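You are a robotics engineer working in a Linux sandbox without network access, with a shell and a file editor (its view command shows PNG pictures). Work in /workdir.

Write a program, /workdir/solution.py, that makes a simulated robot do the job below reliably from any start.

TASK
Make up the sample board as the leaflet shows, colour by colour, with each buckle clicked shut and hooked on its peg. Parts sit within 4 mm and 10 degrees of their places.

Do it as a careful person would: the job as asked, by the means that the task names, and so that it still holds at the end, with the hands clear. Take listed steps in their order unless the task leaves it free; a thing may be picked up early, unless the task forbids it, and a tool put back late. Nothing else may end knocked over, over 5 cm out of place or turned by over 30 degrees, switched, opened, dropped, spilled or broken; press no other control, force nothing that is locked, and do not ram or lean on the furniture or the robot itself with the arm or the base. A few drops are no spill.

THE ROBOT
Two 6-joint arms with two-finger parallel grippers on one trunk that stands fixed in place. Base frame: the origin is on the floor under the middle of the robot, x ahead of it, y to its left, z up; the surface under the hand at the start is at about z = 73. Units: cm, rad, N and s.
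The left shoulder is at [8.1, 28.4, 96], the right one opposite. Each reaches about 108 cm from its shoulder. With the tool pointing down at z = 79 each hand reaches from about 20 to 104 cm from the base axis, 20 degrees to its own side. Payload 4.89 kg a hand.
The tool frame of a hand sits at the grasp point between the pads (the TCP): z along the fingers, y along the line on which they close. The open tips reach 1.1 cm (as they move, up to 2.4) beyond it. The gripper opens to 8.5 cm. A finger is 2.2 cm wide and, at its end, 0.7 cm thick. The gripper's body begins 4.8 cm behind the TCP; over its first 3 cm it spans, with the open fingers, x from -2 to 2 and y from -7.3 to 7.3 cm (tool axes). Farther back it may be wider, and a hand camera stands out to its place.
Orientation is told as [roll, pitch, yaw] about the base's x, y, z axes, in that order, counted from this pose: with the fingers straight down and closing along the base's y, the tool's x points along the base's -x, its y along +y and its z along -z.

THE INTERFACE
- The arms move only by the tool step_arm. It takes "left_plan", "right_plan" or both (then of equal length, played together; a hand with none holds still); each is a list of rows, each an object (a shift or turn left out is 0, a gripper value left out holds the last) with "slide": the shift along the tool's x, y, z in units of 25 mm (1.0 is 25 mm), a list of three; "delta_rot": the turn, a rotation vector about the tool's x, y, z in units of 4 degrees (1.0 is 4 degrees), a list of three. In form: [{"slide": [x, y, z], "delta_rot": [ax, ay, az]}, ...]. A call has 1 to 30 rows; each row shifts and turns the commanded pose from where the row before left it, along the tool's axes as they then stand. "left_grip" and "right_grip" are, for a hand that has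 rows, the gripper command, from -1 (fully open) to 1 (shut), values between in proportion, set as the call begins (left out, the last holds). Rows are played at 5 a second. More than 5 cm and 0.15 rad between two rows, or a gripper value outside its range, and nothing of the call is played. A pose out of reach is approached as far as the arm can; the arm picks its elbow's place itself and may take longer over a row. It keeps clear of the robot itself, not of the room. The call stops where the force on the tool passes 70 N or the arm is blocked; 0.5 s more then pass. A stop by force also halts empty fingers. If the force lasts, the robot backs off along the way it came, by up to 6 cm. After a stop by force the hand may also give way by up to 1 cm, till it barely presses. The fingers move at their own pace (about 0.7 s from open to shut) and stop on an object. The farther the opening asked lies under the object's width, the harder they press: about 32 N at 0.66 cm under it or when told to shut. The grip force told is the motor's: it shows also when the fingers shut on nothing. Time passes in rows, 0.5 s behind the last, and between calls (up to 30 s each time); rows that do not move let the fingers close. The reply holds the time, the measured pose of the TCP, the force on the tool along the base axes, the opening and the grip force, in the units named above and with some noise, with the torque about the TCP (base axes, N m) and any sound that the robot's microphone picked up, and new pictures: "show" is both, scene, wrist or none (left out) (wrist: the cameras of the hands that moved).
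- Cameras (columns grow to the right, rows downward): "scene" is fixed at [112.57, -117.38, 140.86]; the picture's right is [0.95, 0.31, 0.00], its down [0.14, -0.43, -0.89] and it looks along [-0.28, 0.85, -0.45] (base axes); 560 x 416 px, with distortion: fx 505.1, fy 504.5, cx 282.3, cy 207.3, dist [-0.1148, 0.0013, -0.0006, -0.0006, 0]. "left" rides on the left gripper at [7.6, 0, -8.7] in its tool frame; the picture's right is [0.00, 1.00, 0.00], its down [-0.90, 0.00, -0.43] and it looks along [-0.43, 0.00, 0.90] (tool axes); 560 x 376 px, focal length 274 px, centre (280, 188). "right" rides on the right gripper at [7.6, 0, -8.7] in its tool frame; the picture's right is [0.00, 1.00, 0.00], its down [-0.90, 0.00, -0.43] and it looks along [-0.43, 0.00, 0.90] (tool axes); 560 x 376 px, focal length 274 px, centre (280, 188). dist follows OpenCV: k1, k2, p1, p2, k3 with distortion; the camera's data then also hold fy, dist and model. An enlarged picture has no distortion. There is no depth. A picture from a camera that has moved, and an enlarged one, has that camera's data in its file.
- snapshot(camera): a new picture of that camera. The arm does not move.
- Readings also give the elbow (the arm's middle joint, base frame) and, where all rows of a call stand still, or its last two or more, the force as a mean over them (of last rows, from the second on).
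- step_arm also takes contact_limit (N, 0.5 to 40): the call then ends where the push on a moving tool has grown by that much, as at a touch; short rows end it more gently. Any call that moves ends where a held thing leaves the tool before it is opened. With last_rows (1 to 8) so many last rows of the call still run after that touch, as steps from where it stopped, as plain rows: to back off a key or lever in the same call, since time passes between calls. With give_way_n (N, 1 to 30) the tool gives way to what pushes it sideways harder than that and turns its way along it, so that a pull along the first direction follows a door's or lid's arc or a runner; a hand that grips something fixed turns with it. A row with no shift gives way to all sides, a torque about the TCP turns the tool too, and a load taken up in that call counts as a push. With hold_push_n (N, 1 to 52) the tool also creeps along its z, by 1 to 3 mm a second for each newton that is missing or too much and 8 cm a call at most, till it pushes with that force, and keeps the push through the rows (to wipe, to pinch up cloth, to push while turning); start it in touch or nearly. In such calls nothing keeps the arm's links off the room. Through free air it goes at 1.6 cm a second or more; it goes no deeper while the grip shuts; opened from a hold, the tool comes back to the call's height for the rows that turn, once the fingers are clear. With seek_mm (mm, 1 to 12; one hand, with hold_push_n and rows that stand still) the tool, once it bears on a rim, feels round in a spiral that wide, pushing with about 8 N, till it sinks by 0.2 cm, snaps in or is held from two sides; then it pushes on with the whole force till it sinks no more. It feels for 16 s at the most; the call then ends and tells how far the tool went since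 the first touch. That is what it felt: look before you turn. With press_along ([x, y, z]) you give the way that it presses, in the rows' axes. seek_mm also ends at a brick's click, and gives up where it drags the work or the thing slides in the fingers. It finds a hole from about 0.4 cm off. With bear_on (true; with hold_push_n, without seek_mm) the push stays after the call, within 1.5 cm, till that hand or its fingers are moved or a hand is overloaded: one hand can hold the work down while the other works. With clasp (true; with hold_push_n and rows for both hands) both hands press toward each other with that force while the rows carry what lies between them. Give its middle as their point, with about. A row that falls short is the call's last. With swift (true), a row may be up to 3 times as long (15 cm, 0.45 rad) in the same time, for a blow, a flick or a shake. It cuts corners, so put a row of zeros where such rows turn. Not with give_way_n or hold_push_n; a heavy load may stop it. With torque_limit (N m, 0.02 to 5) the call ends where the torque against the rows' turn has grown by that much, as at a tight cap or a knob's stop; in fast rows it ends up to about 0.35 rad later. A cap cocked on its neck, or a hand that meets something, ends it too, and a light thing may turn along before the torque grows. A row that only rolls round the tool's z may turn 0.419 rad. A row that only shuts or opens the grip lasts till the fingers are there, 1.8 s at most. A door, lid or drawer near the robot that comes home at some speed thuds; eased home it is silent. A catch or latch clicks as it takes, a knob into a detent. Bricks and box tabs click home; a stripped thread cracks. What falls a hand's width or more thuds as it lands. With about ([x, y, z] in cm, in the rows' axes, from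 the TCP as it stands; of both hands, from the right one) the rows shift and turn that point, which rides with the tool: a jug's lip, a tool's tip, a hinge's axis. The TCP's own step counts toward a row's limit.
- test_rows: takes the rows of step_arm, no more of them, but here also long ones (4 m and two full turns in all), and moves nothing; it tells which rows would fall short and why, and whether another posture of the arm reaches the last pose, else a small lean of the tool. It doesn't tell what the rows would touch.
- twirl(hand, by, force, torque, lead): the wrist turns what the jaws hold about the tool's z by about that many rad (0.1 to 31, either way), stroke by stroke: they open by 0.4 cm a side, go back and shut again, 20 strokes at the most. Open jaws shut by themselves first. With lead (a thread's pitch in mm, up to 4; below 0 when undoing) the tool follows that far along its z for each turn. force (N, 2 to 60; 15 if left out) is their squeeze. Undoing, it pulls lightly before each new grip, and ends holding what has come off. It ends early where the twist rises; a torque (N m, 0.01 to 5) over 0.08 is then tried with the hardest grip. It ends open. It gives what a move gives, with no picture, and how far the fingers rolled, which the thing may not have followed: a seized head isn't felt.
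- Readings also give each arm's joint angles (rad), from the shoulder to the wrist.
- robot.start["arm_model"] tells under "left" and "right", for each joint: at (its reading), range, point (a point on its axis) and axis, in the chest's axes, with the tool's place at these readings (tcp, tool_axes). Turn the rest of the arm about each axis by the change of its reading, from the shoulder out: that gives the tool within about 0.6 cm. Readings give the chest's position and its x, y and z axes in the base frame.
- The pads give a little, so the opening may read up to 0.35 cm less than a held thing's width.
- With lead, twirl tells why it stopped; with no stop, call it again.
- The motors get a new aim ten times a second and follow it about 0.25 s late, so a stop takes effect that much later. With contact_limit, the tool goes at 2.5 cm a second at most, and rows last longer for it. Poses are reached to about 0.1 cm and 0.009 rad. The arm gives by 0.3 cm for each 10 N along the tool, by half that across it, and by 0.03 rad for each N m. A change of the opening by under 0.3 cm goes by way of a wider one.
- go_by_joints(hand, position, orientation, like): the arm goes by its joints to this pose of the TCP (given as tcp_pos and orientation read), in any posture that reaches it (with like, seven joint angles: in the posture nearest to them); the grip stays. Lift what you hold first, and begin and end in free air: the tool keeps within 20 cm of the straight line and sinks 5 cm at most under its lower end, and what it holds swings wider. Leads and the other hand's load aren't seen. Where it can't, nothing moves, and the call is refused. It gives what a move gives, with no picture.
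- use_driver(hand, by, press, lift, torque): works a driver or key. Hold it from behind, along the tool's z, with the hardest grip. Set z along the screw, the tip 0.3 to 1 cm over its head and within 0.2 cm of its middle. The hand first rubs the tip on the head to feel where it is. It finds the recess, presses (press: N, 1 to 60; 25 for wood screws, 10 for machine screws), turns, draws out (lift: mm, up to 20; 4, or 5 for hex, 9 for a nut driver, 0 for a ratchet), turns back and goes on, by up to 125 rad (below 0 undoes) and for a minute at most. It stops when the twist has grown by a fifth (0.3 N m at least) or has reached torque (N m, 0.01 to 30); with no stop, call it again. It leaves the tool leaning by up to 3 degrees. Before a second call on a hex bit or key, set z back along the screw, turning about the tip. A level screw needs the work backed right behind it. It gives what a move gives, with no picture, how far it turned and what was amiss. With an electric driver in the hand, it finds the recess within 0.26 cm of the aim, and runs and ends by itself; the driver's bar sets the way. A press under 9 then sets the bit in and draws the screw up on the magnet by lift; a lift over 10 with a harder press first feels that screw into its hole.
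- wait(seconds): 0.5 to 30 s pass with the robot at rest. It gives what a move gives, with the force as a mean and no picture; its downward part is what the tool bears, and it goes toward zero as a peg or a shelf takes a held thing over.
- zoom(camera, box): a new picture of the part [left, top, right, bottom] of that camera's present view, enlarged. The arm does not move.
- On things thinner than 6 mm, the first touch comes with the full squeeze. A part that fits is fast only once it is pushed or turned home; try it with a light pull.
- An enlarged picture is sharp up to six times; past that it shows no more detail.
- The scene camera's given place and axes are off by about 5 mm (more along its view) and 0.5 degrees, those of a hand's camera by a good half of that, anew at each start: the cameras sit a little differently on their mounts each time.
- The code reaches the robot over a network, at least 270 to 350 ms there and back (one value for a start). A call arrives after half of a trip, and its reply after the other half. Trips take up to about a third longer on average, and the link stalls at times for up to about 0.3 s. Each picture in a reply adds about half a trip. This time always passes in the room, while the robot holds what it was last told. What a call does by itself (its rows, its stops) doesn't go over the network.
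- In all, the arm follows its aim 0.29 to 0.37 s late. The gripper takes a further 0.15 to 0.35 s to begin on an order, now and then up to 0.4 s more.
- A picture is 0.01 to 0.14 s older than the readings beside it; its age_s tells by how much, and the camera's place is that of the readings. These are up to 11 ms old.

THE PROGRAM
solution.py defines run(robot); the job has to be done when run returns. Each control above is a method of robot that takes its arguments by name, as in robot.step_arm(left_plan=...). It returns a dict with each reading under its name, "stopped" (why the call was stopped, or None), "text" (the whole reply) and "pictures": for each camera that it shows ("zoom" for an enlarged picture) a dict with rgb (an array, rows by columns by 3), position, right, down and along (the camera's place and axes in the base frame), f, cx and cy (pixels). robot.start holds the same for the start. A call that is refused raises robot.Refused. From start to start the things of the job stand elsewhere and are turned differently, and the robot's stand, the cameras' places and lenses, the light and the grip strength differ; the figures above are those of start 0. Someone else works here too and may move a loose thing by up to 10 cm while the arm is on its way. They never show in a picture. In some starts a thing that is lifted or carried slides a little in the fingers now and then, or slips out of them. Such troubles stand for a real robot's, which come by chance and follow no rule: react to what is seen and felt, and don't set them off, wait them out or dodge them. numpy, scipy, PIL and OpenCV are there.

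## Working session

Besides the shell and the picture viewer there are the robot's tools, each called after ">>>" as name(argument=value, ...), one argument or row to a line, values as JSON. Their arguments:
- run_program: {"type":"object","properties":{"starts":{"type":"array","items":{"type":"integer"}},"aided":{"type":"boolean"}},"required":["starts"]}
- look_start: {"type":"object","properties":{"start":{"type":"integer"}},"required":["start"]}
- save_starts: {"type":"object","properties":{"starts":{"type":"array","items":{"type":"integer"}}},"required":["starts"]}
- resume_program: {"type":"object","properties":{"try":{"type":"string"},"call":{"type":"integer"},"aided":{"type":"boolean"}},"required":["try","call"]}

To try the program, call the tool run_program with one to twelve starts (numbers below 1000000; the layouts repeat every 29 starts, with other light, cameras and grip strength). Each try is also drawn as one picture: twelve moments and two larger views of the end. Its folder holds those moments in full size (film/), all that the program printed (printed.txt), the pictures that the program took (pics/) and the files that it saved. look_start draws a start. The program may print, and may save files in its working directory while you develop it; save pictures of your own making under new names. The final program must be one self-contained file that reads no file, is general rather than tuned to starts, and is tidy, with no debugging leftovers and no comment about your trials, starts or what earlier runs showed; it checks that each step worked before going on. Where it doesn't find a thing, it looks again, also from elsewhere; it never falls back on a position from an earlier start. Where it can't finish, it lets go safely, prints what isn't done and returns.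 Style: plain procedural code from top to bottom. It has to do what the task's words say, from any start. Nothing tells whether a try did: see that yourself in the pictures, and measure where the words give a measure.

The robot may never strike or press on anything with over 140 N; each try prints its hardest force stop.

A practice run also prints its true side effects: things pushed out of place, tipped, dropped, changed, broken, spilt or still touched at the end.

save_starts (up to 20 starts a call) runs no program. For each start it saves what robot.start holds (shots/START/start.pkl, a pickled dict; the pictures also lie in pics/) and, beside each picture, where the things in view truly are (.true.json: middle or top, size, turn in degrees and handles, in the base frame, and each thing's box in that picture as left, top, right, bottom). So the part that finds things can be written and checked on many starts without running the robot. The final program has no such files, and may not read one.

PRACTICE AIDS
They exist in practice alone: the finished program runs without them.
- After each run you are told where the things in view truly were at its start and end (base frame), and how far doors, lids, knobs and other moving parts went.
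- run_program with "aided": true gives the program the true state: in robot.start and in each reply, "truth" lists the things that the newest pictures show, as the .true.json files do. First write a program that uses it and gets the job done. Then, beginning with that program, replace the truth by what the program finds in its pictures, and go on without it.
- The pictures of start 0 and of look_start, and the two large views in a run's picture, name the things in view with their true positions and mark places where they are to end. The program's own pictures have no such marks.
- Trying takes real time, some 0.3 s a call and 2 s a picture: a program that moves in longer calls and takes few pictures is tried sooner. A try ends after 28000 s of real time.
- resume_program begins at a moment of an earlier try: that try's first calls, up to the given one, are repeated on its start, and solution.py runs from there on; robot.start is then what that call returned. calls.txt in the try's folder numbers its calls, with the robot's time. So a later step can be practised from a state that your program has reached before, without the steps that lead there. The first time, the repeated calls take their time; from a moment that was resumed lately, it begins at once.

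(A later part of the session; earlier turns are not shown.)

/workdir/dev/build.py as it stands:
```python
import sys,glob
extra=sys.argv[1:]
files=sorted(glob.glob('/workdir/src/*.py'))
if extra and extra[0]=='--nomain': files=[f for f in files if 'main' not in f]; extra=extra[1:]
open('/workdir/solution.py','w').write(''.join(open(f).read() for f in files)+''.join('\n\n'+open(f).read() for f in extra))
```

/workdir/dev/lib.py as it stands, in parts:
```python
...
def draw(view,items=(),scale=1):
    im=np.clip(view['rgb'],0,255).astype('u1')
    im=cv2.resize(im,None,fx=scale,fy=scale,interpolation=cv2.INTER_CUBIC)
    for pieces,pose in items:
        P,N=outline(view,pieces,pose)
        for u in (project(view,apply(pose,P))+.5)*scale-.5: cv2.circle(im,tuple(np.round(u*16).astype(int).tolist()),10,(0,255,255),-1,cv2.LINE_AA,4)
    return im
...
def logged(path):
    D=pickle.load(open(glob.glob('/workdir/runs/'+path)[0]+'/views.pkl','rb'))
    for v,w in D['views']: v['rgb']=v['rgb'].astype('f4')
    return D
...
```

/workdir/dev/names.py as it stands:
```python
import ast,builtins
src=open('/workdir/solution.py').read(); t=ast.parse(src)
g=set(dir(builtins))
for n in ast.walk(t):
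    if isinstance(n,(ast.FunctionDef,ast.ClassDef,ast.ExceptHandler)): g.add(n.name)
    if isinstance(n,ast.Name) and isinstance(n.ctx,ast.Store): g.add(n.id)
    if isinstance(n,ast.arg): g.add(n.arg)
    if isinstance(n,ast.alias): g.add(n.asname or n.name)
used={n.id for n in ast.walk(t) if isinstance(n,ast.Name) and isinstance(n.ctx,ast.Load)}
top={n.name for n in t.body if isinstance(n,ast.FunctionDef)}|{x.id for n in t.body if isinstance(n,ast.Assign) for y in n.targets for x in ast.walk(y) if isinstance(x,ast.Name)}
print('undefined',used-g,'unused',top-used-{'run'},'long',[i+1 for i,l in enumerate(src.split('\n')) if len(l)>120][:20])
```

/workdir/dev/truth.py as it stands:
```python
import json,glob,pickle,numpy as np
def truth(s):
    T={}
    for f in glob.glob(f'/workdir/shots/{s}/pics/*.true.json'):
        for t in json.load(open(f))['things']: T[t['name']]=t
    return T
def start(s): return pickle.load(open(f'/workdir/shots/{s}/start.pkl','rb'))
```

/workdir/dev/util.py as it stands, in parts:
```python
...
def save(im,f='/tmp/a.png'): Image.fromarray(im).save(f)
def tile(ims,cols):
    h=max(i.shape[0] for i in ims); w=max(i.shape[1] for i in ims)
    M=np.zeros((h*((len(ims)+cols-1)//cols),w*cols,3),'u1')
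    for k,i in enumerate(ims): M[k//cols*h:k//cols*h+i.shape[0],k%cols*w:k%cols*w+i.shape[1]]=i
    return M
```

>>> run_program(
  starts=[19,11,12,18,20,22,23,24,25,26,14,15],
  aided=true,
)

```text
start 19: the program ran to its end; ended at 1154 s after 542 calls; force stops 0; side effects: none; picture: runs/021_start19/film.png
truly, at the start (base frame, cm): sample board middle [87.7, -12.4, 74.2], turned -86.0 degrees; red buckle socket middle [86.6, -44.2, 73.6], turned -82.0 degrees; red cord toggle middle [66.6, -29.8, 74.7], turned 124.0 degrees; yellow buckle socket middle [94.1, 8.0, 73.6], turned -103.0 degrees; yellow cord toggle middle [73.9, -23.7, 74.7], turned 4.0 degrees; green buckle socket middle [95.8, -39.3, 73.6], turned -91.0 degrees; green cord toggle middle [73.2, -8.1, 74.7], turned -34.0 degrees; black buckle socket middle [78.9, 20.9, 73.6], turned -84.0 degrees; black cord toggle middle [65.5, -6.9, 74.7], turned -180.0 degrees; blue sign middle [93.4, 16.0, 76.5], turned -28.0 degrees; red buckle clip middle [69.5, -1.4, 73.6], turned -80.0 degrees; yellow buckle clip middle [82.5, -35.4, 73.6], turned -105.0 degrees; green buckle clip middle [77.7, 10.2, 73.6], turned -62.0 degrees; black buckle clip middle [72.7, -42.5, 73.6], turned -107.0 degrees; sign rest middle [93.4, 16.0, 73.7], turned -28.0 degrees
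truly, at the end (base frame, cm): sample board middle [85.9, -13.1, 74.2], turned -86.0 degrees; red buckle socket middle [85.0, -2.3, 74.9], turned -86.0 degrees; red cord toggle middle [89.8, -2.0, 75.9], turned -85.0 degrees; yellow buckle socket middle [85.5, -9.5, 74.9], turned -86.0 degrees; yellow cord toggle middle [90.2, -9.2, 75.9], turned -86.0 degrees; green buckle socket middle [85.9, -16.7, 74.9], turned -86.0 degrees; green cord toggle middle [90.7, -16.3, 75.9], turned -85.0 degrees; black buckle socket middle [86.5, -23.9, 74.8], turned -86.0 degrees; black cord toggle middle [91.2, -23.5, 75.9], turned 93.0 degrees; blue sign middle [93.5, -12.4, 77.2], turned -86.0 degrees; red buckle clip middle [82.8, -2.5, 74.9], turned -86.0 degrees; yellow buckle clip middle [83.2, -9.6, 74.9], turned -86.0 degrees; green buckle clip middle [83.7, -16.9, 74.9], turned -86.0 degrees; black buckle clip middle [84.3, -24.1, 74.8], turned -86.0 degrees
the green toggle does not go into its place
The board is made up.

start 11: the program ran to its end; ended at 905 s after 413 calls; force stops 0; side effects: none; picture: runs/021_start11/film.png
truly, at the start (base frame, cm): sample board middle [85.0, -5.0, 74.2], turned -46.0 degrees; red buckle socket middle [110.9, -26.7, 73.6], turned -16.0 degrees; red cord toggle middle [101.7, -15.8, 74.7], turned 136.0 degrees; yellow buckle socket middle [71.4, 18.2, 73.6], turned -29.0 degrees; yellow cord toggle middle [80.3, -24.4, 74.7], turned -56.0 degrees; green buckle socket middle [107.6, -19.3, 73.6], turned -50.0 degrees; green cord toggle middle [74.0, -16.8, 74.7], turned -35.0 degrees; black buckle socket middle [64.5, 22.0, 73.6], turned -23.0 degrees; black cord toggle middle [69.8, -13.7,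 74.7], turned 131.0 degrees; blue sign middle [78.6, 25.4, 76.5], turned 0.0 degrees; red buckle clip middle [65.3, 7.0, 73.6], turned -48.0 degrees; yellow buckle clip middle [97.4, -24.1, 73.6], turned -38.0 degrees; green buckle clip middle [60.4, -7.8, 73.6], turned -46.0 degrees; black buckle clip middle [94.9, -34.1, 73.6], turned -73.0 degrees; sign rest middle [78.6, 25.4, 73.7], turned 0.0 degrees; green webbing roll middle [84.4, 38.4, 76.7], turned 45.0 degrees
truly, at the end (base frame, cm): sample board middle [85.3, -4.8, 74.2], turned -46.0 degrees; red buckle socket middle [77.6, 2.8, 74.8], turned -46.0 degrees; red cord toggle middle [81.0, 6.2, 75.9], turned 134.0 degrees; yellow buckle socket middle [82.6, -2.3, 74.9], turned -46.0 degrees; yellow cord toggle middle [86.0, 1.0, 75.9], turned -46.0 degrees; green buckle socket middle [87.6, -7.5, 74.9], turned -46.0 degrees; green cord toggle middle [91.1, -4.2, 75.9], turned -47.0 degrees; black buckle socket middle [92.6, -12.6, 74.8], turned -46.0 degrees; black cord toggle middle [96.0, -9.3, 75.9], turned 134.0 degrees; blue sign middle [90.7, 0.5, 77.2], turned -46.0 degrees; red buckle clip middle [76.0, 1.3, 74.8], turned -46.0 degrees; yellow buckle clip middle [81.0, -3.8, 74.9], turned -46.0 degrees; green buckle clip middle [86.0, -9.1, 74.9], turned -46.0 degrees; black buckle clip middle [91.0, -14.2, 74.8], turned -46.0 degrees
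The board is made up.

start 12: the program ran to its end; ended at 886 s after 432 calls; force stops 0; side effects: none; picture: runs/021_start12/film.png
truly, at the start (base frame, cm): sample board middle [83.8, -14.9, 74.2], turned -41.0 degrees; red buckle socket middle [111.3, -33.3, 73.6], turned -16.0 degrees; red cord toggle middle [62.2, -10.8, 74.7], turned -129.0 degrees; yellow buckle socket middle [68.0, 6.1, 73.6], turned -44.0 degrees; yellow cord toggle middle [92.8, -50.6, 74.7], turned 41.0 degrees; green buckle socket middle [108.0, -23.4, 73.6], turned -58.0 degrees; green cord toggle middle [69.8, -20.0, 74.7], turned 113.0 degrees; black buckle socket middle [56.4, 7.2, 73.6], turned -36.0 degrees; black cord toggle middle [77.3, -33.4, 74.7], turned -162.0 degrees; blue sign middle [68.0, 19.6, 76.5], turned -1.0 degrees; red buckle clip middle [64.3, -1.3, 73.6], turned -41.0 degrees; yellow buckle clip middle [99.2, -30.4, 73.6], turned -42.0 degrees; green buckle clip middle [55.0, -5.8, 73.6], turned -39.0 degrees; black buckle clip middle [90.1, -40.6, 73.6], turned -44.0 degrees; sign rest middle [68.0, 19.6, 73.7], turned -1.0 degrees; green webbing roll middle [84.4, 31.3, 76.7], turned 45.0 degrees
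truly, at the end (base frame, cm): sample board middle [84.0, -14.7, 74.2], turned -41.0 degrees; red buckle socket middle [75.8, -7.8, 74.8], turned -41.0 degrees; red cord toggle middle [78.8, -4.2, 75.9], turned 139.0 degrees; yellow buckle socket middle [81.1, -12.4, 74.9], turned -41.0 degrees; yellow cord toggle middle [84.2, -8.9, 75.9], turned 139.0 degrees; green buckle socket middle [86.6, -17.2, 74.9], turned -41.0 degrees; green cord toggle middle [89.7, -13.6, 75.9], turned 138.0 degrees; black buckle socket middle [91.9, -21.9, 74.8], turned -41.0 degrees; black cord toggle middle [95.1, -18.4, 75.9], turned 137.0 degrees; blue sign middle [89.0, -9.1, 77.2], turned -41.0 degrees; red buckle clip middle [74.3, -9.5, 74.8], turned -41.0 degrees; yellow buckle clip middle [79.6, -14.1, 74.9], turned -41.0 degrees; green buckle clip middle [85.1, -18.9, 74.9], turned -41.0 degrees; black buckle clip middle [90.5, -23.6, 74.8], turned -41.0 degrees
The board is made up.

start 18: the program ran to its end; ended at 1113 s after 514 calls; force stops 0; side effects: none; picture: runs/021_start18/film.png
truly, at the start (base frame, cm): sample board middle [84.5, -4.4, 74.2], turned -43.0 degrees; red buckle socket middle [105.1, -35.5, 73.6], turned -21.0 degrees; red cord toggle middle [67.3, -13.5, 74.7], turned -130.0 degrees; yellow buckle socket middle [69.0, 12.8, 73.6], turned -38.0 degrees; yellow cord toggle middle [63.1, -6.2, 74.7], turned 109.0 degrees; green buckle socket middle [106.1, -16.7, 73.6], turned -25.0 degrees; green cord toggle middle [85.2, -24.3, 74.7], turned -152.0 degrees; black buckle socket middle [53.8, 9.6, 73.6], turned -43.0 degrees; black cord toggle middle [50.4, 2.1, 74.7], turned -180.0 degrees; blue sign middle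 [70.4, 29.4, 76.5], turned 0.0 degrees; red buckle clip middle [62.4, 6.4, 73.6], turned -45.0 degrees; yellow buckle clip middle [100.2, -23.3, 73.6], turned -47.0 degrees; green buckle clip middle [57.7, -0.3, 73.6], turned -38.0 degrees; black buckle clip middle [93.7, -35.8, 73.6], turned -53.0 degrees; sign rest middle [70.4, 29.4, 73.7], turned 0.0 degrees; green webbing roll middle [84.4, 38.4, 76.7], turned 45.0 degrees
truly, at the end (base frame, cm): sample board middle [84.8, -4.2, 74.2], turned -44.0 degrees; red buckle socket middle [76.8, 3.2, 74.8], turned -44.0 degrees; red cord toggle middle [80.1, 6.6, 75.9], turned 136.0 degrees; yellow buckle socket middle [82.1, -1.9, 74.9], turned -44.0 degrees; yellow cord toggle middle [85.3, 1.6, 75.9], turned 135.0 degrees; green buckle socket middle [87.2, -6.8, 74.8], turned -44.0 degrees; green cord toggle middle [90.5, -3.4, 75.9], turned 135.0 degrees; black buckle socket middle [92.4, -11.7, 74.9], turned -44.0 degrees; black cord toggle middle [95.7, -8.3, 75.9], turned 140.0 degrees; blue sign middle [90.0, 1.2, 77.2], turned -44.0 degrees; red buckle clip middle [75.3, 1.5, 74.8], turned -44.0 degrees; yellow buckle clip middle [80.6, -3.5, 74.9], turned -44.0 degrees; green buckle clip middle [85.6, -8.4, 74.8], turned -44.0 degrees; black buckle clip middle [90.9, -13.3, 74.9], turned -44.0 degrees
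the black clip is not where it should be
the blue sign does not go into its place
The board is made up.

start 20: the program ran to its end; ended at 913 s after 438 calls; force stops 0; side effects: none; picture: runs/021_start20/film.png
truly, at the start (base frame, cm): sample board middle [87.2, -6.4, 74.2], turned -54.0 degrees; red buckle socket middle [106.8, -29.9, 73.6], turned -65.0 degrees; red cord toggle middle [63.9, -15.2, 74.7], turned 174.0 degrees; yellow buckle socket middle [74.1, 16.0, 73.6], turned -82.0 degrees; yellow cord toggle middle [88.2, -34.5, 74.7], turned -36.0 degrees; green buckle socket middle [105.1, -18.3, 73.6], turned -40.0 degrees; green cord toggle middle [64.4, 16.3, 74.7], turned -180.0 degrees; black buckle socket middle [60.3, 10.3, 73.6], turned -20.0 degrees; black cord toggle middle [77.1, -22.4, 74.7], turned 159.0 degrees; blue sign middle [74.0, 27.8, 76.5], turned 42.0 degrees; red buckle clip middle [67.0, 5.9, 73.6], turned -56.0 degrees; yellow buckle clip middle [98.2, -26.1, 73.6], turned -49.0 degrees; green buckle clip middle [54.1, -1.1, 73.6], turned -55.0 degrees; black buckle clip middle [83.6, -30.0, 73.6], turned -64.0 degrees; sign rest middle [74.0, 27.8, 73.7], turned 42.0 degrees; green webbing roll middle [84.4, 38.4, 76.7], turned 45.0 degrees
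truly, at the end (base frame, cm): sample board middle [87.4, -6.2, 74.2], turned -55.0 degrees; red buckle socket middle [81.1, 2.4, 74.8], turned -54.0 degrees; red cord toggle middle [85.0, 5.3, 75.9], turned -55.0 degrees; yellow buckle socket middle [85.3, -3.4, 74.9], turned -55.0 degrees; yellow cord toggle middle [89.0, -0.6, 75.9], turned -55.0 degrees; green buckle socket middle [89.3, -9.2, 74.9], turned -55.0 degrees; green cord toggle middle [93.3, -6.5, 75.9], turned 123.0 degrees; black buckle socket middle [93.5, -15.1, 74.8], turned -55.0 degrees; black cord toggle middle [97.5, -12.4, 75.9], turned 124.0 degrees; blue sign middle [93.6, -1.8, 77.2], turned -55.0 degrees; red buckle clip middle [79.2, 1.1, 74.8], turned -54.0 degrees; yellow buckle clip middle [83.4, -4.7, 74.9], turned -55.0 degrees; green buckle clip middle [87.5, -10.5, 74.9], turned -55.0 degrees; black buckle clip middle [91.7, -16.3, 74.8], turned -55.0 degrees
the green toggle is not where it should be
The board is made up.

start 22: the program ran to its end; ended at 969 s after 457 calls; force stops 0; side effects: none; picture: runs/021_start22/film.png
truly, at the start (base frame, cm): sample board middle [83.9, -8.7, 74.2], turned -44.0 degrees; red buckle socket middle [107.0, -31.2, 73.6], turned -34.0 degrees; red cord toggle middle [84.8, 7.3, 74.7], turned -73.0 degrees; yellow buckle socket middle [75.7, 12.3, 73.6], turned -89.0 degrees; yellow cord toggle middle [74.1, -17.6, 74.7], turned -115.0 degrees; green buckle socket middle [109.0, -17.5, 73.6], turned -71.0 degrees; green cord toggle middle [77.5, -23.7, 74.7], turned 80.0 degrees; black buckle socket middle [64.2, 13.1, 73.6], turned -9.0 degrees; black cord toggle middle [99.7, -19.1, 74.7], turned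 -66.0 degrees; blue sign middle [69.7, 27.2, 76.5], turned -9.0 degrees; red buckle clip middle [67.5, 5.2, 73.6], turned -59.0 degrees; yellow buckle clip middle [96.0, -25.5, 73.6], turned -32.0 degrees; green buckle clip middle [54.7, 5.0, 73.6], turned -60.0 degrees; black buckle clip middle [83.9, -30.2, 73.6], turned -79.0 degrees; sign rest middle [69.7, 27.2, 73.7], turned -9.0 degrees
truly, at the end (base frame, cm): sample board middle [84.1, -8.5, 74.2], turned -45.0 degrees; red buckle socket middle [76.3, -1.0, 74.9], turned -44.0 degrees; red cord toggle middle [79.7, 2.4, 75.9], turned 135.0 degrees; yellow buckle socket middle [81.5, -6.1, 74.8], turned -45.0 degrees; yellow cord toggle middle [84.9, -2.7, 75.9], turned -44.0 degrees; green buckle socket middle [86.6, -11.1, 74.8], turned -45.0 degrees; green cord toggle middle [89.9, -7.7, 75.9], turned -45.0 degrees; black buckle socket middle [91.7, -16.1, 74.9], turned -45.0 degrees; black cord toggle middle [95.0, -12.9, 75.9], turned -45.0 degrees; blue sign middle [89.5, -3.1, 77.2], turned -45.0 degrees; red buckle clip middle [74.8, -2.6, 74.9], turned -44.0 degrees; yellow buckle clip middle [79.9, -7.7, 74.9], turned -45.0 degrees; green buckle clip middle [85.0, -12.7, 74.8], turned -45.0 degrees; black buckle clip middle [90.1, -17.7, 74.9], turned -45.0 degrees
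the black clip is not where it should be
The board is made up.

start 23: the program ran to its end; ended at 827 s after 393 calls; force stops 0; side effects: none; picture: runs/021_start23/film.png
truly, at the start (base frame, cm): sample board middle [88.7, -12.4, 74.2], turned -47.0 degrees; red buckle socket middle [105.2, -38.4, 73.6], turned -54.0 degrees; red cord toggle middle [107.4, -19.5, 74.7], turned -60.0 degrees; yellow buckle socket middle [68.1, -3.6, 73.6], turned -47.0 degrees; yellow cord toggle middle [77.6, -26.4, 74.7], turned -84.0 degrees; green buckle socket middle [105.0, -28.0, 73.6], turned -39.0 degrees; green cord toggle middle [81.9, -28.4, 74.7], turned -38.0 degrees; black buckle socket middle [72.9, 4.6, 73.6], turned -72.0 degrees; black cord toggle middle [83.1, -32.5, 74.7], turned -130.0 degrees; blue sign middle [67.7, 15.2, 76.5], turned -19.0 degrees; red buckle clip middle [65.5, -13.0, 73.6], turned -83.0 degrees; yellow buckle clip middle [97.6, -33.2, 73.6], turned -20.0 degrees; green buckle clip middle [57.1, -4.4, 73.6], turned -55.0 degrees; black buckle clip middle [88.9, -41.4, 73.6], turned -68.0 degrees; sign rest middle [67.7, 15.2, 73.7], turned -19.0 degrees; green webbing roll middle [84.4, 31.3, 76.7], turned 45.0 degrees
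truly, at the end (base frame, cm): sample board middle [89.0, -12.1, 74.2], turned -47.0 degrees; red buckle socket middle [81.5, -4.4, 74.8], turned -46.0 degrees; red cord toggle middle [84.9, -1.1, 75.9], turned -47.0 degrees; yellow buckle socket middle [86.5, -9.6, 74.8], turned -47.0 degrees; yellow cord toggle middle [89.8, -6.4, 75.9], turned -47.0 degrees; green buckle socket middle [91.3, -14.9, 74.9], turned -47.0 degrees; green cord toggle middle [94.9, -11.6, 75.9], turned -47.0 degrees; black buckle socket middle [96.3, -20.2, 74.8], turned -47.0 degrees; black cord toggle middle [99.8, -16.9, 75.9], turned -47.0 degrees; blue sign middle [94.6, -7.0, 77.2], turned -47.0 degrees; red buckle clip middle [79.9, -6.0, 74.8], turned -46.0 degrees; yellow buckle clip middle [84.8, -11.2, 74.8], turned -47.0 degrees; green buckle clip middle [89.7, -16.5, 74.9], turned -47.0 degrees; black buckle clip middle [94.7, -21.7, 74.8], turned -47.0 degrees
The board is made up.

start 24: the program ran to its end; ended at 1226 s after 594 calls; force stops 0; side effects: none; picture: runs/021_start24/film.png
truly, at the start (base frame, cm): sample board middle [80.7, -7.8, 74.2], turned -42.0 degrees; red buckle socket middle [107.8, -33.2, 73.6], turned -5.0 degrees; red cord toggle middle [56.8, -14.3, 74.7], turned -116.0 degrees; yellow buckle socket middle [77.3, 17.0, 73.6], turned -41.0 degrees; yellow cord toggle middle [62.2, -16.4, 74.7], turned 162.0 degrees; green buckle socket middle [102.7, -23.5, 73.6], turned -33.0 degrees; green cord toggle middle [78.1, -24.4, 74.7], turned 107.0 degrees; black buckle socket middle [70.9, 10.7, 73.6], turned -35.0 degrees; black cord toggle middle [61.7, -11.0, 74.7], turned 137.0 degrees; blue sign middle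 [70.4, 27.3, 76.5], turned 21.0 degrees; red buckle clip middle [61.7, 1.7, 73.6], turned -45.0 degrees; yellow buckle clip middle [94.7, -27.3, 73.6], turned -35.0 degrees; green buckle clip middle [54.1, -3.1, 73.6], turned -59.0 degrees; black buckle clip middle [85.1, -37.4, 73.6], turned -88.0 degrees; green webbing roll middle [80.8, 34.8, 76.7], turned 45.0 degrees; sign rest middle [70.4, 27.3, 73.7], turned 21.0 degrees
truly, at the end (base frame, cm): sample board middle [81.0, -7.5, 74.2], turned -42.0 degrees; red buckle socket middle [72.9, -0.4, 74.8], turned -42.0 degrees; red cord toggle middle [76.0, 3.2, 75.9], turned -43.0 degrees; yellow buckle socket middle [78.2, -5.2, 74.8], turned -42.0 degrees; yellow cord toggle middle [81.4, -1.7, 75.9], turned 137.0 degrees; green buckle socket middle [83.6, -10.1, 74.9], turned -42.0 degrees; green cord toggle middle [86.7, -6.5, 75.9], turned 137.0 degrees; black buckle socket middle [88.8, -14.8, 74.9], turned -42.0 degrees; black cord toggle middle [92.0, -11.3, 75.9], turned 137.0 degrees; blue sign middle [86.1, -1.8, 77.2], turned -42.0 degrees; red buckle clip middle [71.5, -2.1, 74.9], turned -42.0 degrees; yellow buckle clip middle [76.7, -6.8, 74.8], turned -42.0 degrees; green buckle clip middle [82.1, -11.7, 74.9], turned -42.0 degrees; black buckle clip middle [87.3, -16.5, 74.9], turned -42.0 degrees
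the black clip is not where it should be
the black toggle does not go into its place
The board is made up.

start 25: the program ran to its end; ended at 875 s after 420 calls; force stops 0; side effects: none; picture: runs/021_start25/film.png
truly, at the start (base frame, cm): sample board middle [76.4, -12.9, 74.2], turned -49.0 degrees; red buckle socket middle [101.2, -36.8, 73.6], turned -13.0 degrees; red cord toggle middle [75.4, -34.0, 74.7], turned -53.0 degrees; yellow buckle socket middle [65.3, 9.9, 73.6], turned -42.0 degrees; yellow cord toggle middle [80.8, 3.3, 74.7], turned -154.0 degrees; green buckle socket middle [102.6, -21.1, 73.6], turned -17.0 degrees; green cord toggle middle [64.6, -26.5, 74.7], turned -42.0 degrees; black buckle socket middle [47.4, 6.8, 73.6], turned -20.0 degrees; black cord toggle middle [65.1, 1.8, 74.7], turned 115.0 degrees; blue sign middle [69.1, 20.6, 76.5], turned 12.0 degrees; red buckle clip middle [57.6, -0.9, 73.6], turned -62.0 degrees; yellow buckle clip middle [90.8, -33.1, 73.6], turned -45.0 degrees; green buckle clip middle [50.6, -12.2, 73.6], turned -68.0 degrees; black buckle clip middle [82.8, -39.7, 73.6], turned -60.0 degrees; sign rest middle [69.1, 20.6, 73.7], turned 12.0 degrees; green webbing roll middle [77.3, 31.3, 76.7], turned 45.0 degrees
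truly, at the end (base frame, cm): sample board middle [76.6, -12.7, 74.2], turned -49.0 degrees; red buckle socket middle [69.5, -4.8, 74.9], turned -47.0 degrees; red cord toggle middle [73.0, -1.5, 75.9], turned -50.0 degrees; yellow buckle socket middle [74.1, -10.1, 74.9], turned -49.0 degrees; yellow cord toggle middle [77.7, -7.0, 75.9], turned 131.0 degrees; green buckle socket middle [78.9, -15.5, 74.9], turned -49.0 degrees; green cord toggle middle [82.4, -12.4, 75.9], turned -50.0 degrees; black buckle socket middle [83.7, -21.0, 74.9], turned -49.0 degrees; black cord toggle middle [87.2, -17.8, 75.9], turned 131.0 degrees; blue sign middle [82.4, -7.7, 77.2], turned -49.0 degrees; red buckle clip middle [67.8, -6.3, 74.9], turned -47.0 degrees; yellow buckle clip middle [72.5, -11.5, 74.9], turned -49.0 degrees; green buckle clip middle [77.2, -16.9, 74.9], turned -49.0 degrees; black buckle clip middle [82.0, -22.4, 74.9], turned -49.0 degrees
The board is made up.

start 26: the program ran to its end; ended at 975 s after 467 calls; force stops 0; side effects: none; picture: runs/021_start26/film.png
truly, at the start (base frame, cm): sample board middle [82.5, -8.7, 74.2], turned -37.0 degrees; red buckle socket middle [101.9, -37.6, 73.6], turned -53.0 degrees; red cord toggle middle [71.8, -20.2, 74.7], turned -21.0 degrees; yellow buckle socket middle [69.4, 12.2, 73.6], turned -43.0 degrees; yellow cord toggle middle [64.8, -14.3, 74.7], turned 46.0 degrees; green buckle socket middle [102.4, -21.3, 73.6], turned -72.0 degrees; green cord toggle middle [42.0, 4.9, 74.7], turned 145.0 degrees; black buckle socket middle [53.5, 12.7, 73.6], turned -41.0 degrees; black cord toggle middle [51.4, -9.5, 74.7], turned -166.0 degrees; blue sign middle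 [66.6, 23.3, 76.5], turned -6.0 degrees; red buckle clip middle [64.3, 3.0, 73.6], turned -26.0 degrees; yellow buckle clip middle [93.8, -28.1, 73.6], turned -16.0 degrees; green buckle clip middle [53.2, 0.7, 73.6], turned -55.0 degrees; black buckle clip middle [83.2, -36.2, 73.6], turned -55.0 degrees; sign rest middle [66.6, 23.3, 73.7], turned -6.0 degrees; green webbing roll middle [80.8, 34.9, 76.7], turned 45.0 degrees
truly, at the end (base frame, cm): sample board middle [82.8, -8.4, 74.2], turned -38.0 degrees; red buckle socket middle [74.2, -2.0, 74.9], turned -37.0 degrees; red cord toggle middle [77.0, 1.8, 75.9], turned -38.0 degrees; yellow buckle socket middle [79.8, -6.3, 74.8], turned -38.0 degrees; yellow cord toggle middle [82.8, -2.6, 75.9], turned -38.0 degrees; green buckle socket middle [85.5, -10.8, 74.8], turned -38.0 degrees; green cord toggle middle [88.4, -7.0, 75.9], turned -39.0 degrees; black buckle socket middle [91.2, -15.2, 74.9], turned -38.0 degrees; black cord toggle middle [94.1, -11.4, 75.9], turned -37.0 degrees; blue sign middle [87.3, -2.4, 77.2], turned -38.0 degrees; red buckle clip middle [72.9, -3.8, 74.9], turned -37.0 degrees; yellow buckle clip middle [78.4, -8.1, 74.8], turned -38.0 degrees; green buckle clip middle [84.2, -12.5, 74.8], turned -38.0 degrees; black buckle clip middle [89.9, -16.9, 74.9], turned -38.0 degrees
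the red clip does not go into its place
The board is made up.

start 14: the program ran to its end; ended at 949 s after 467 calls; force stops 0; side effects: none; picture: runs/021_start14/film.png
truly, at the start (base frame, cm): sample board middle [88.9, -11.5, 74.2], turned -47.0 degrees; red buckle socket middle [105.7, -35.6, 73.6], turned -35.0 degrees; red cord toggle middle [72.2, -28.2, 74.7], turned -55.0 degrees; yellow buckle socket middle [67.2, 2.7, 73.6], turned -21.0 degrees; yellow cord toggle middle [95.2, -50.0, 74.7], turned 85.0 degrees; green buckle socket middle [106.7, -22.5, 73.6], turned -66.0 degrees; green cord toggle middle [72.3, -14.1, 74.7], turned 94.0 degrees; black buckle socket middle [58.8, 6.4, 73.6], turned -37.0 degrees; black cord toggle middle [65.0, -22.5, 74.7], turned -165.0 degrees; blue sign middle [73.9, 21.3, 76.5], turned 33.0 degrees; red buckle clip middle [66.2, -11.6, 73.6], turned -63.0 degrees; yellow buckle clip middle [99.4, -29.5, 73.6], turned -31.0 degrees; green buckle clip middle [60.4, -4.2, 73.6], turned -75.0 degrees; black buckle clip middle [90.3, -38.2, 73.6], turned -46.0 degrees; sign rest middle [73.9, 21.3, 73.7], turned 33.0 degrees; green webbing roll middle [84.4, 31.3, 76.7], turned 45.0 degrees
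truly, at the end (base frame, cm): sample board middle [89.0, -11.4, 74.2], turned -47.0 degrees; red buckle socket middle [81.5, -3.7, 74.8], turned -47.0 degrees; red cord toggle middle [85.1, -0.3, 75.9], turned -49.0 degrees; yellow buckle socket middle [86.5, -8.9, 74.9], turned -47.0 degrees; yellow cord toggle middle [89.9, -5.7, 75.9], turned 132.0 degrees; green buckle socket middle [91.4, -14.3, 74.9], turned -47.0 degrees; green cord toggle middle [94.9, -11.0, 75.9], turned 131.0 degrees; black buckle socket middle [96.3, -19.4, 74.9], turned -47.0 degrees; black cord toggle middle [99.7, -16.2, 75.9], turned 135.0 degrees; blue sign middle [94.6, -6.4, 77.2], turned -47.0 degrees; red buckle clip middle [79.9, -5.2, 74.8], turned -47.0 degrees; yellow buckle clip middle [84.8, -10.4, 74.9], turned -47.0 degrees; green buckle clip middle [89.8, -15.8, 74.9], turned -47.0 degrees; black buckle clip middle [94.6, -20.9, 74.9], turned -47.0 degrees
The board is made up.

start 15: the program ran to its end; ended at 900 s after 420 calls; force stops 0; side effects: none; picture: runs/021_start15/film.png
truly, at the start (base frame, cm): sample board middle [80.3, -10.6, 74.2], turned -60.0 degrees; red buckle socket middle [103.2, -36.9, 73.6], turned -38.0 degrees; red cord toggle middle [86.4, -40.4, 74.7], turned -123.0 degrees; yellow buckle socket middle [69.4, 15.7, 73.6], turned -56.0 degrees; yellow cord toggle middle [69.8, -23.7, 74.7], turned -156.0 degrees; green buckle socket middle [101.9, -21.1, 73.6], turned -33.0 degrees; green cord toggle middle [49.3, 8.5, 74.7], turned -122.0 degrees; black buckle socket middle [60.4, 13.5, 73.6], turned -27.0 degrees; black cord toggle middle [50.8, -7.5, 74.7], turned -52.0 degrees; blue sign middle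 [64.2, 23.6, 76.5], turned 3.0 degrees; red buckle clip middle [62.2, 4.3, 73.6], turned -60.0 degrees; yellow buckle clip middle [96.6, -27.9, 73.6], turned -36.0 degrees; green buckle clip middle [52.7, -0.5, 73.6], turned -64.0 degrees; black buckle clip middle [88.3, -33.3, 73.6], turned -68.0 degrees; green webbing roll middle [80.8, 34.8, 76.7], turned 45.0 degrees; black webbing roll middle [80.5, 35.2, 74.2], turned 45.0 degrees
truly, at the end (base frame, cm): sample board middle [80.5, -10.5, 74.2], turned -60.0 degrees; red buckle socket middle [74.9, -1.3, 74.9], turned -59.0 degrees; red cord toggle middle [79.0, 1.2, 75.9], turned -60.0 degrees; yellow buckle socket middle [78.6, -7.6, 74.9], turned -59.0 degrees; yellow cord toggle middle [82.6, -5.1, 75.9], turned 120.0 degrees; green buckle socket middle [82.2, -13.7, 74.8], turned -60.0 degrees; green cord toggle middle [86.3, -11.4, 75.9], turned 120.0 degrees; black buckle socket middle [85.8, -19.9, 74.8], turned -60.0 degrees; black cord toggle middle [89.9, -17.5, 75.9], turned -61.0 degrees; blue sign middle [87.1, -6.8, 77.2], turned -60.0 degrees; red buckle clip middle [73.0, -2.5, 74.9], turned -59.0 degrees; yellow buckle clip middle [76.7, -8.7, 74.9], turned -59.0 degrees; green buckle clip middle [80.3, -14.8, 74.8], turned -60.0 degrees; black buckle clip middle [83.8, -21.0, 74.8], turned -60.0 degrees
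The board is made up.
```

```bash
cd /workdir && export OMP_NUM_THREADS=1 && python3 - <<'E'
import sys,re; sys.path.insert(0,'/workdir/dev')
from lib import *
ims=[]
for run in ('020_start11','021_start11','020_start17'):
    L=open('/workdir/runs/'+run+'/log.txt').read()
    idx=[int(i) for i in re.findall(r' v(\d+) confirm blue sign',L)]
    D=logged(run); print(run,idx,len(D['views']))
    for i in (idx[-1],len(D['views'])-1): ims.append(draw(D['views'][i][0]))
save(tile(ims,2))
E
```

```text
020_start11 [60, 66, 69, 73] 75
021_start11 [61, 65] 67
020_start17 [67, 71] 73
```

View /tmp/a.png

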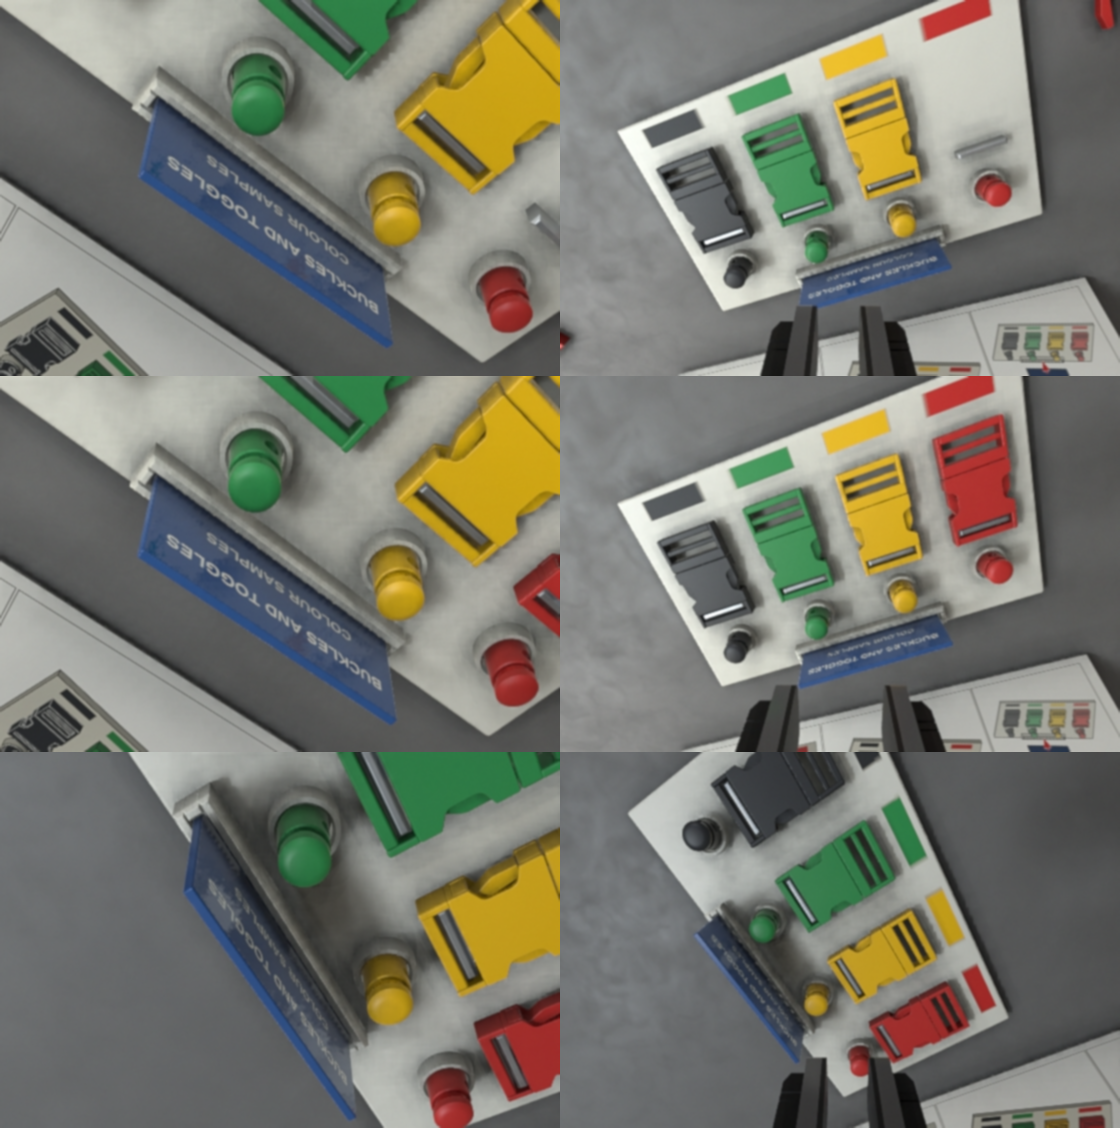

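```bash
cd /workdir && ls && python3 dev/build.py && python3 dev/names.py && wc -l solution.py src/*
```

```text
dev
pics
runs
shots
solution.py
src
start0
undefined set() unused set() long []
  1887 solution.py
   174 src/10_geometry.py
    89 src/20_arm.py
   158 src/25_motion.py
   210 src/30_vision.py
   138 src/33_board.py
   160 src/36_parts.py
   327 src/40_plan.py
   228 src/45_look.py
   271 src/50_work.py
   132 src/60_main.py
  3774 total
```

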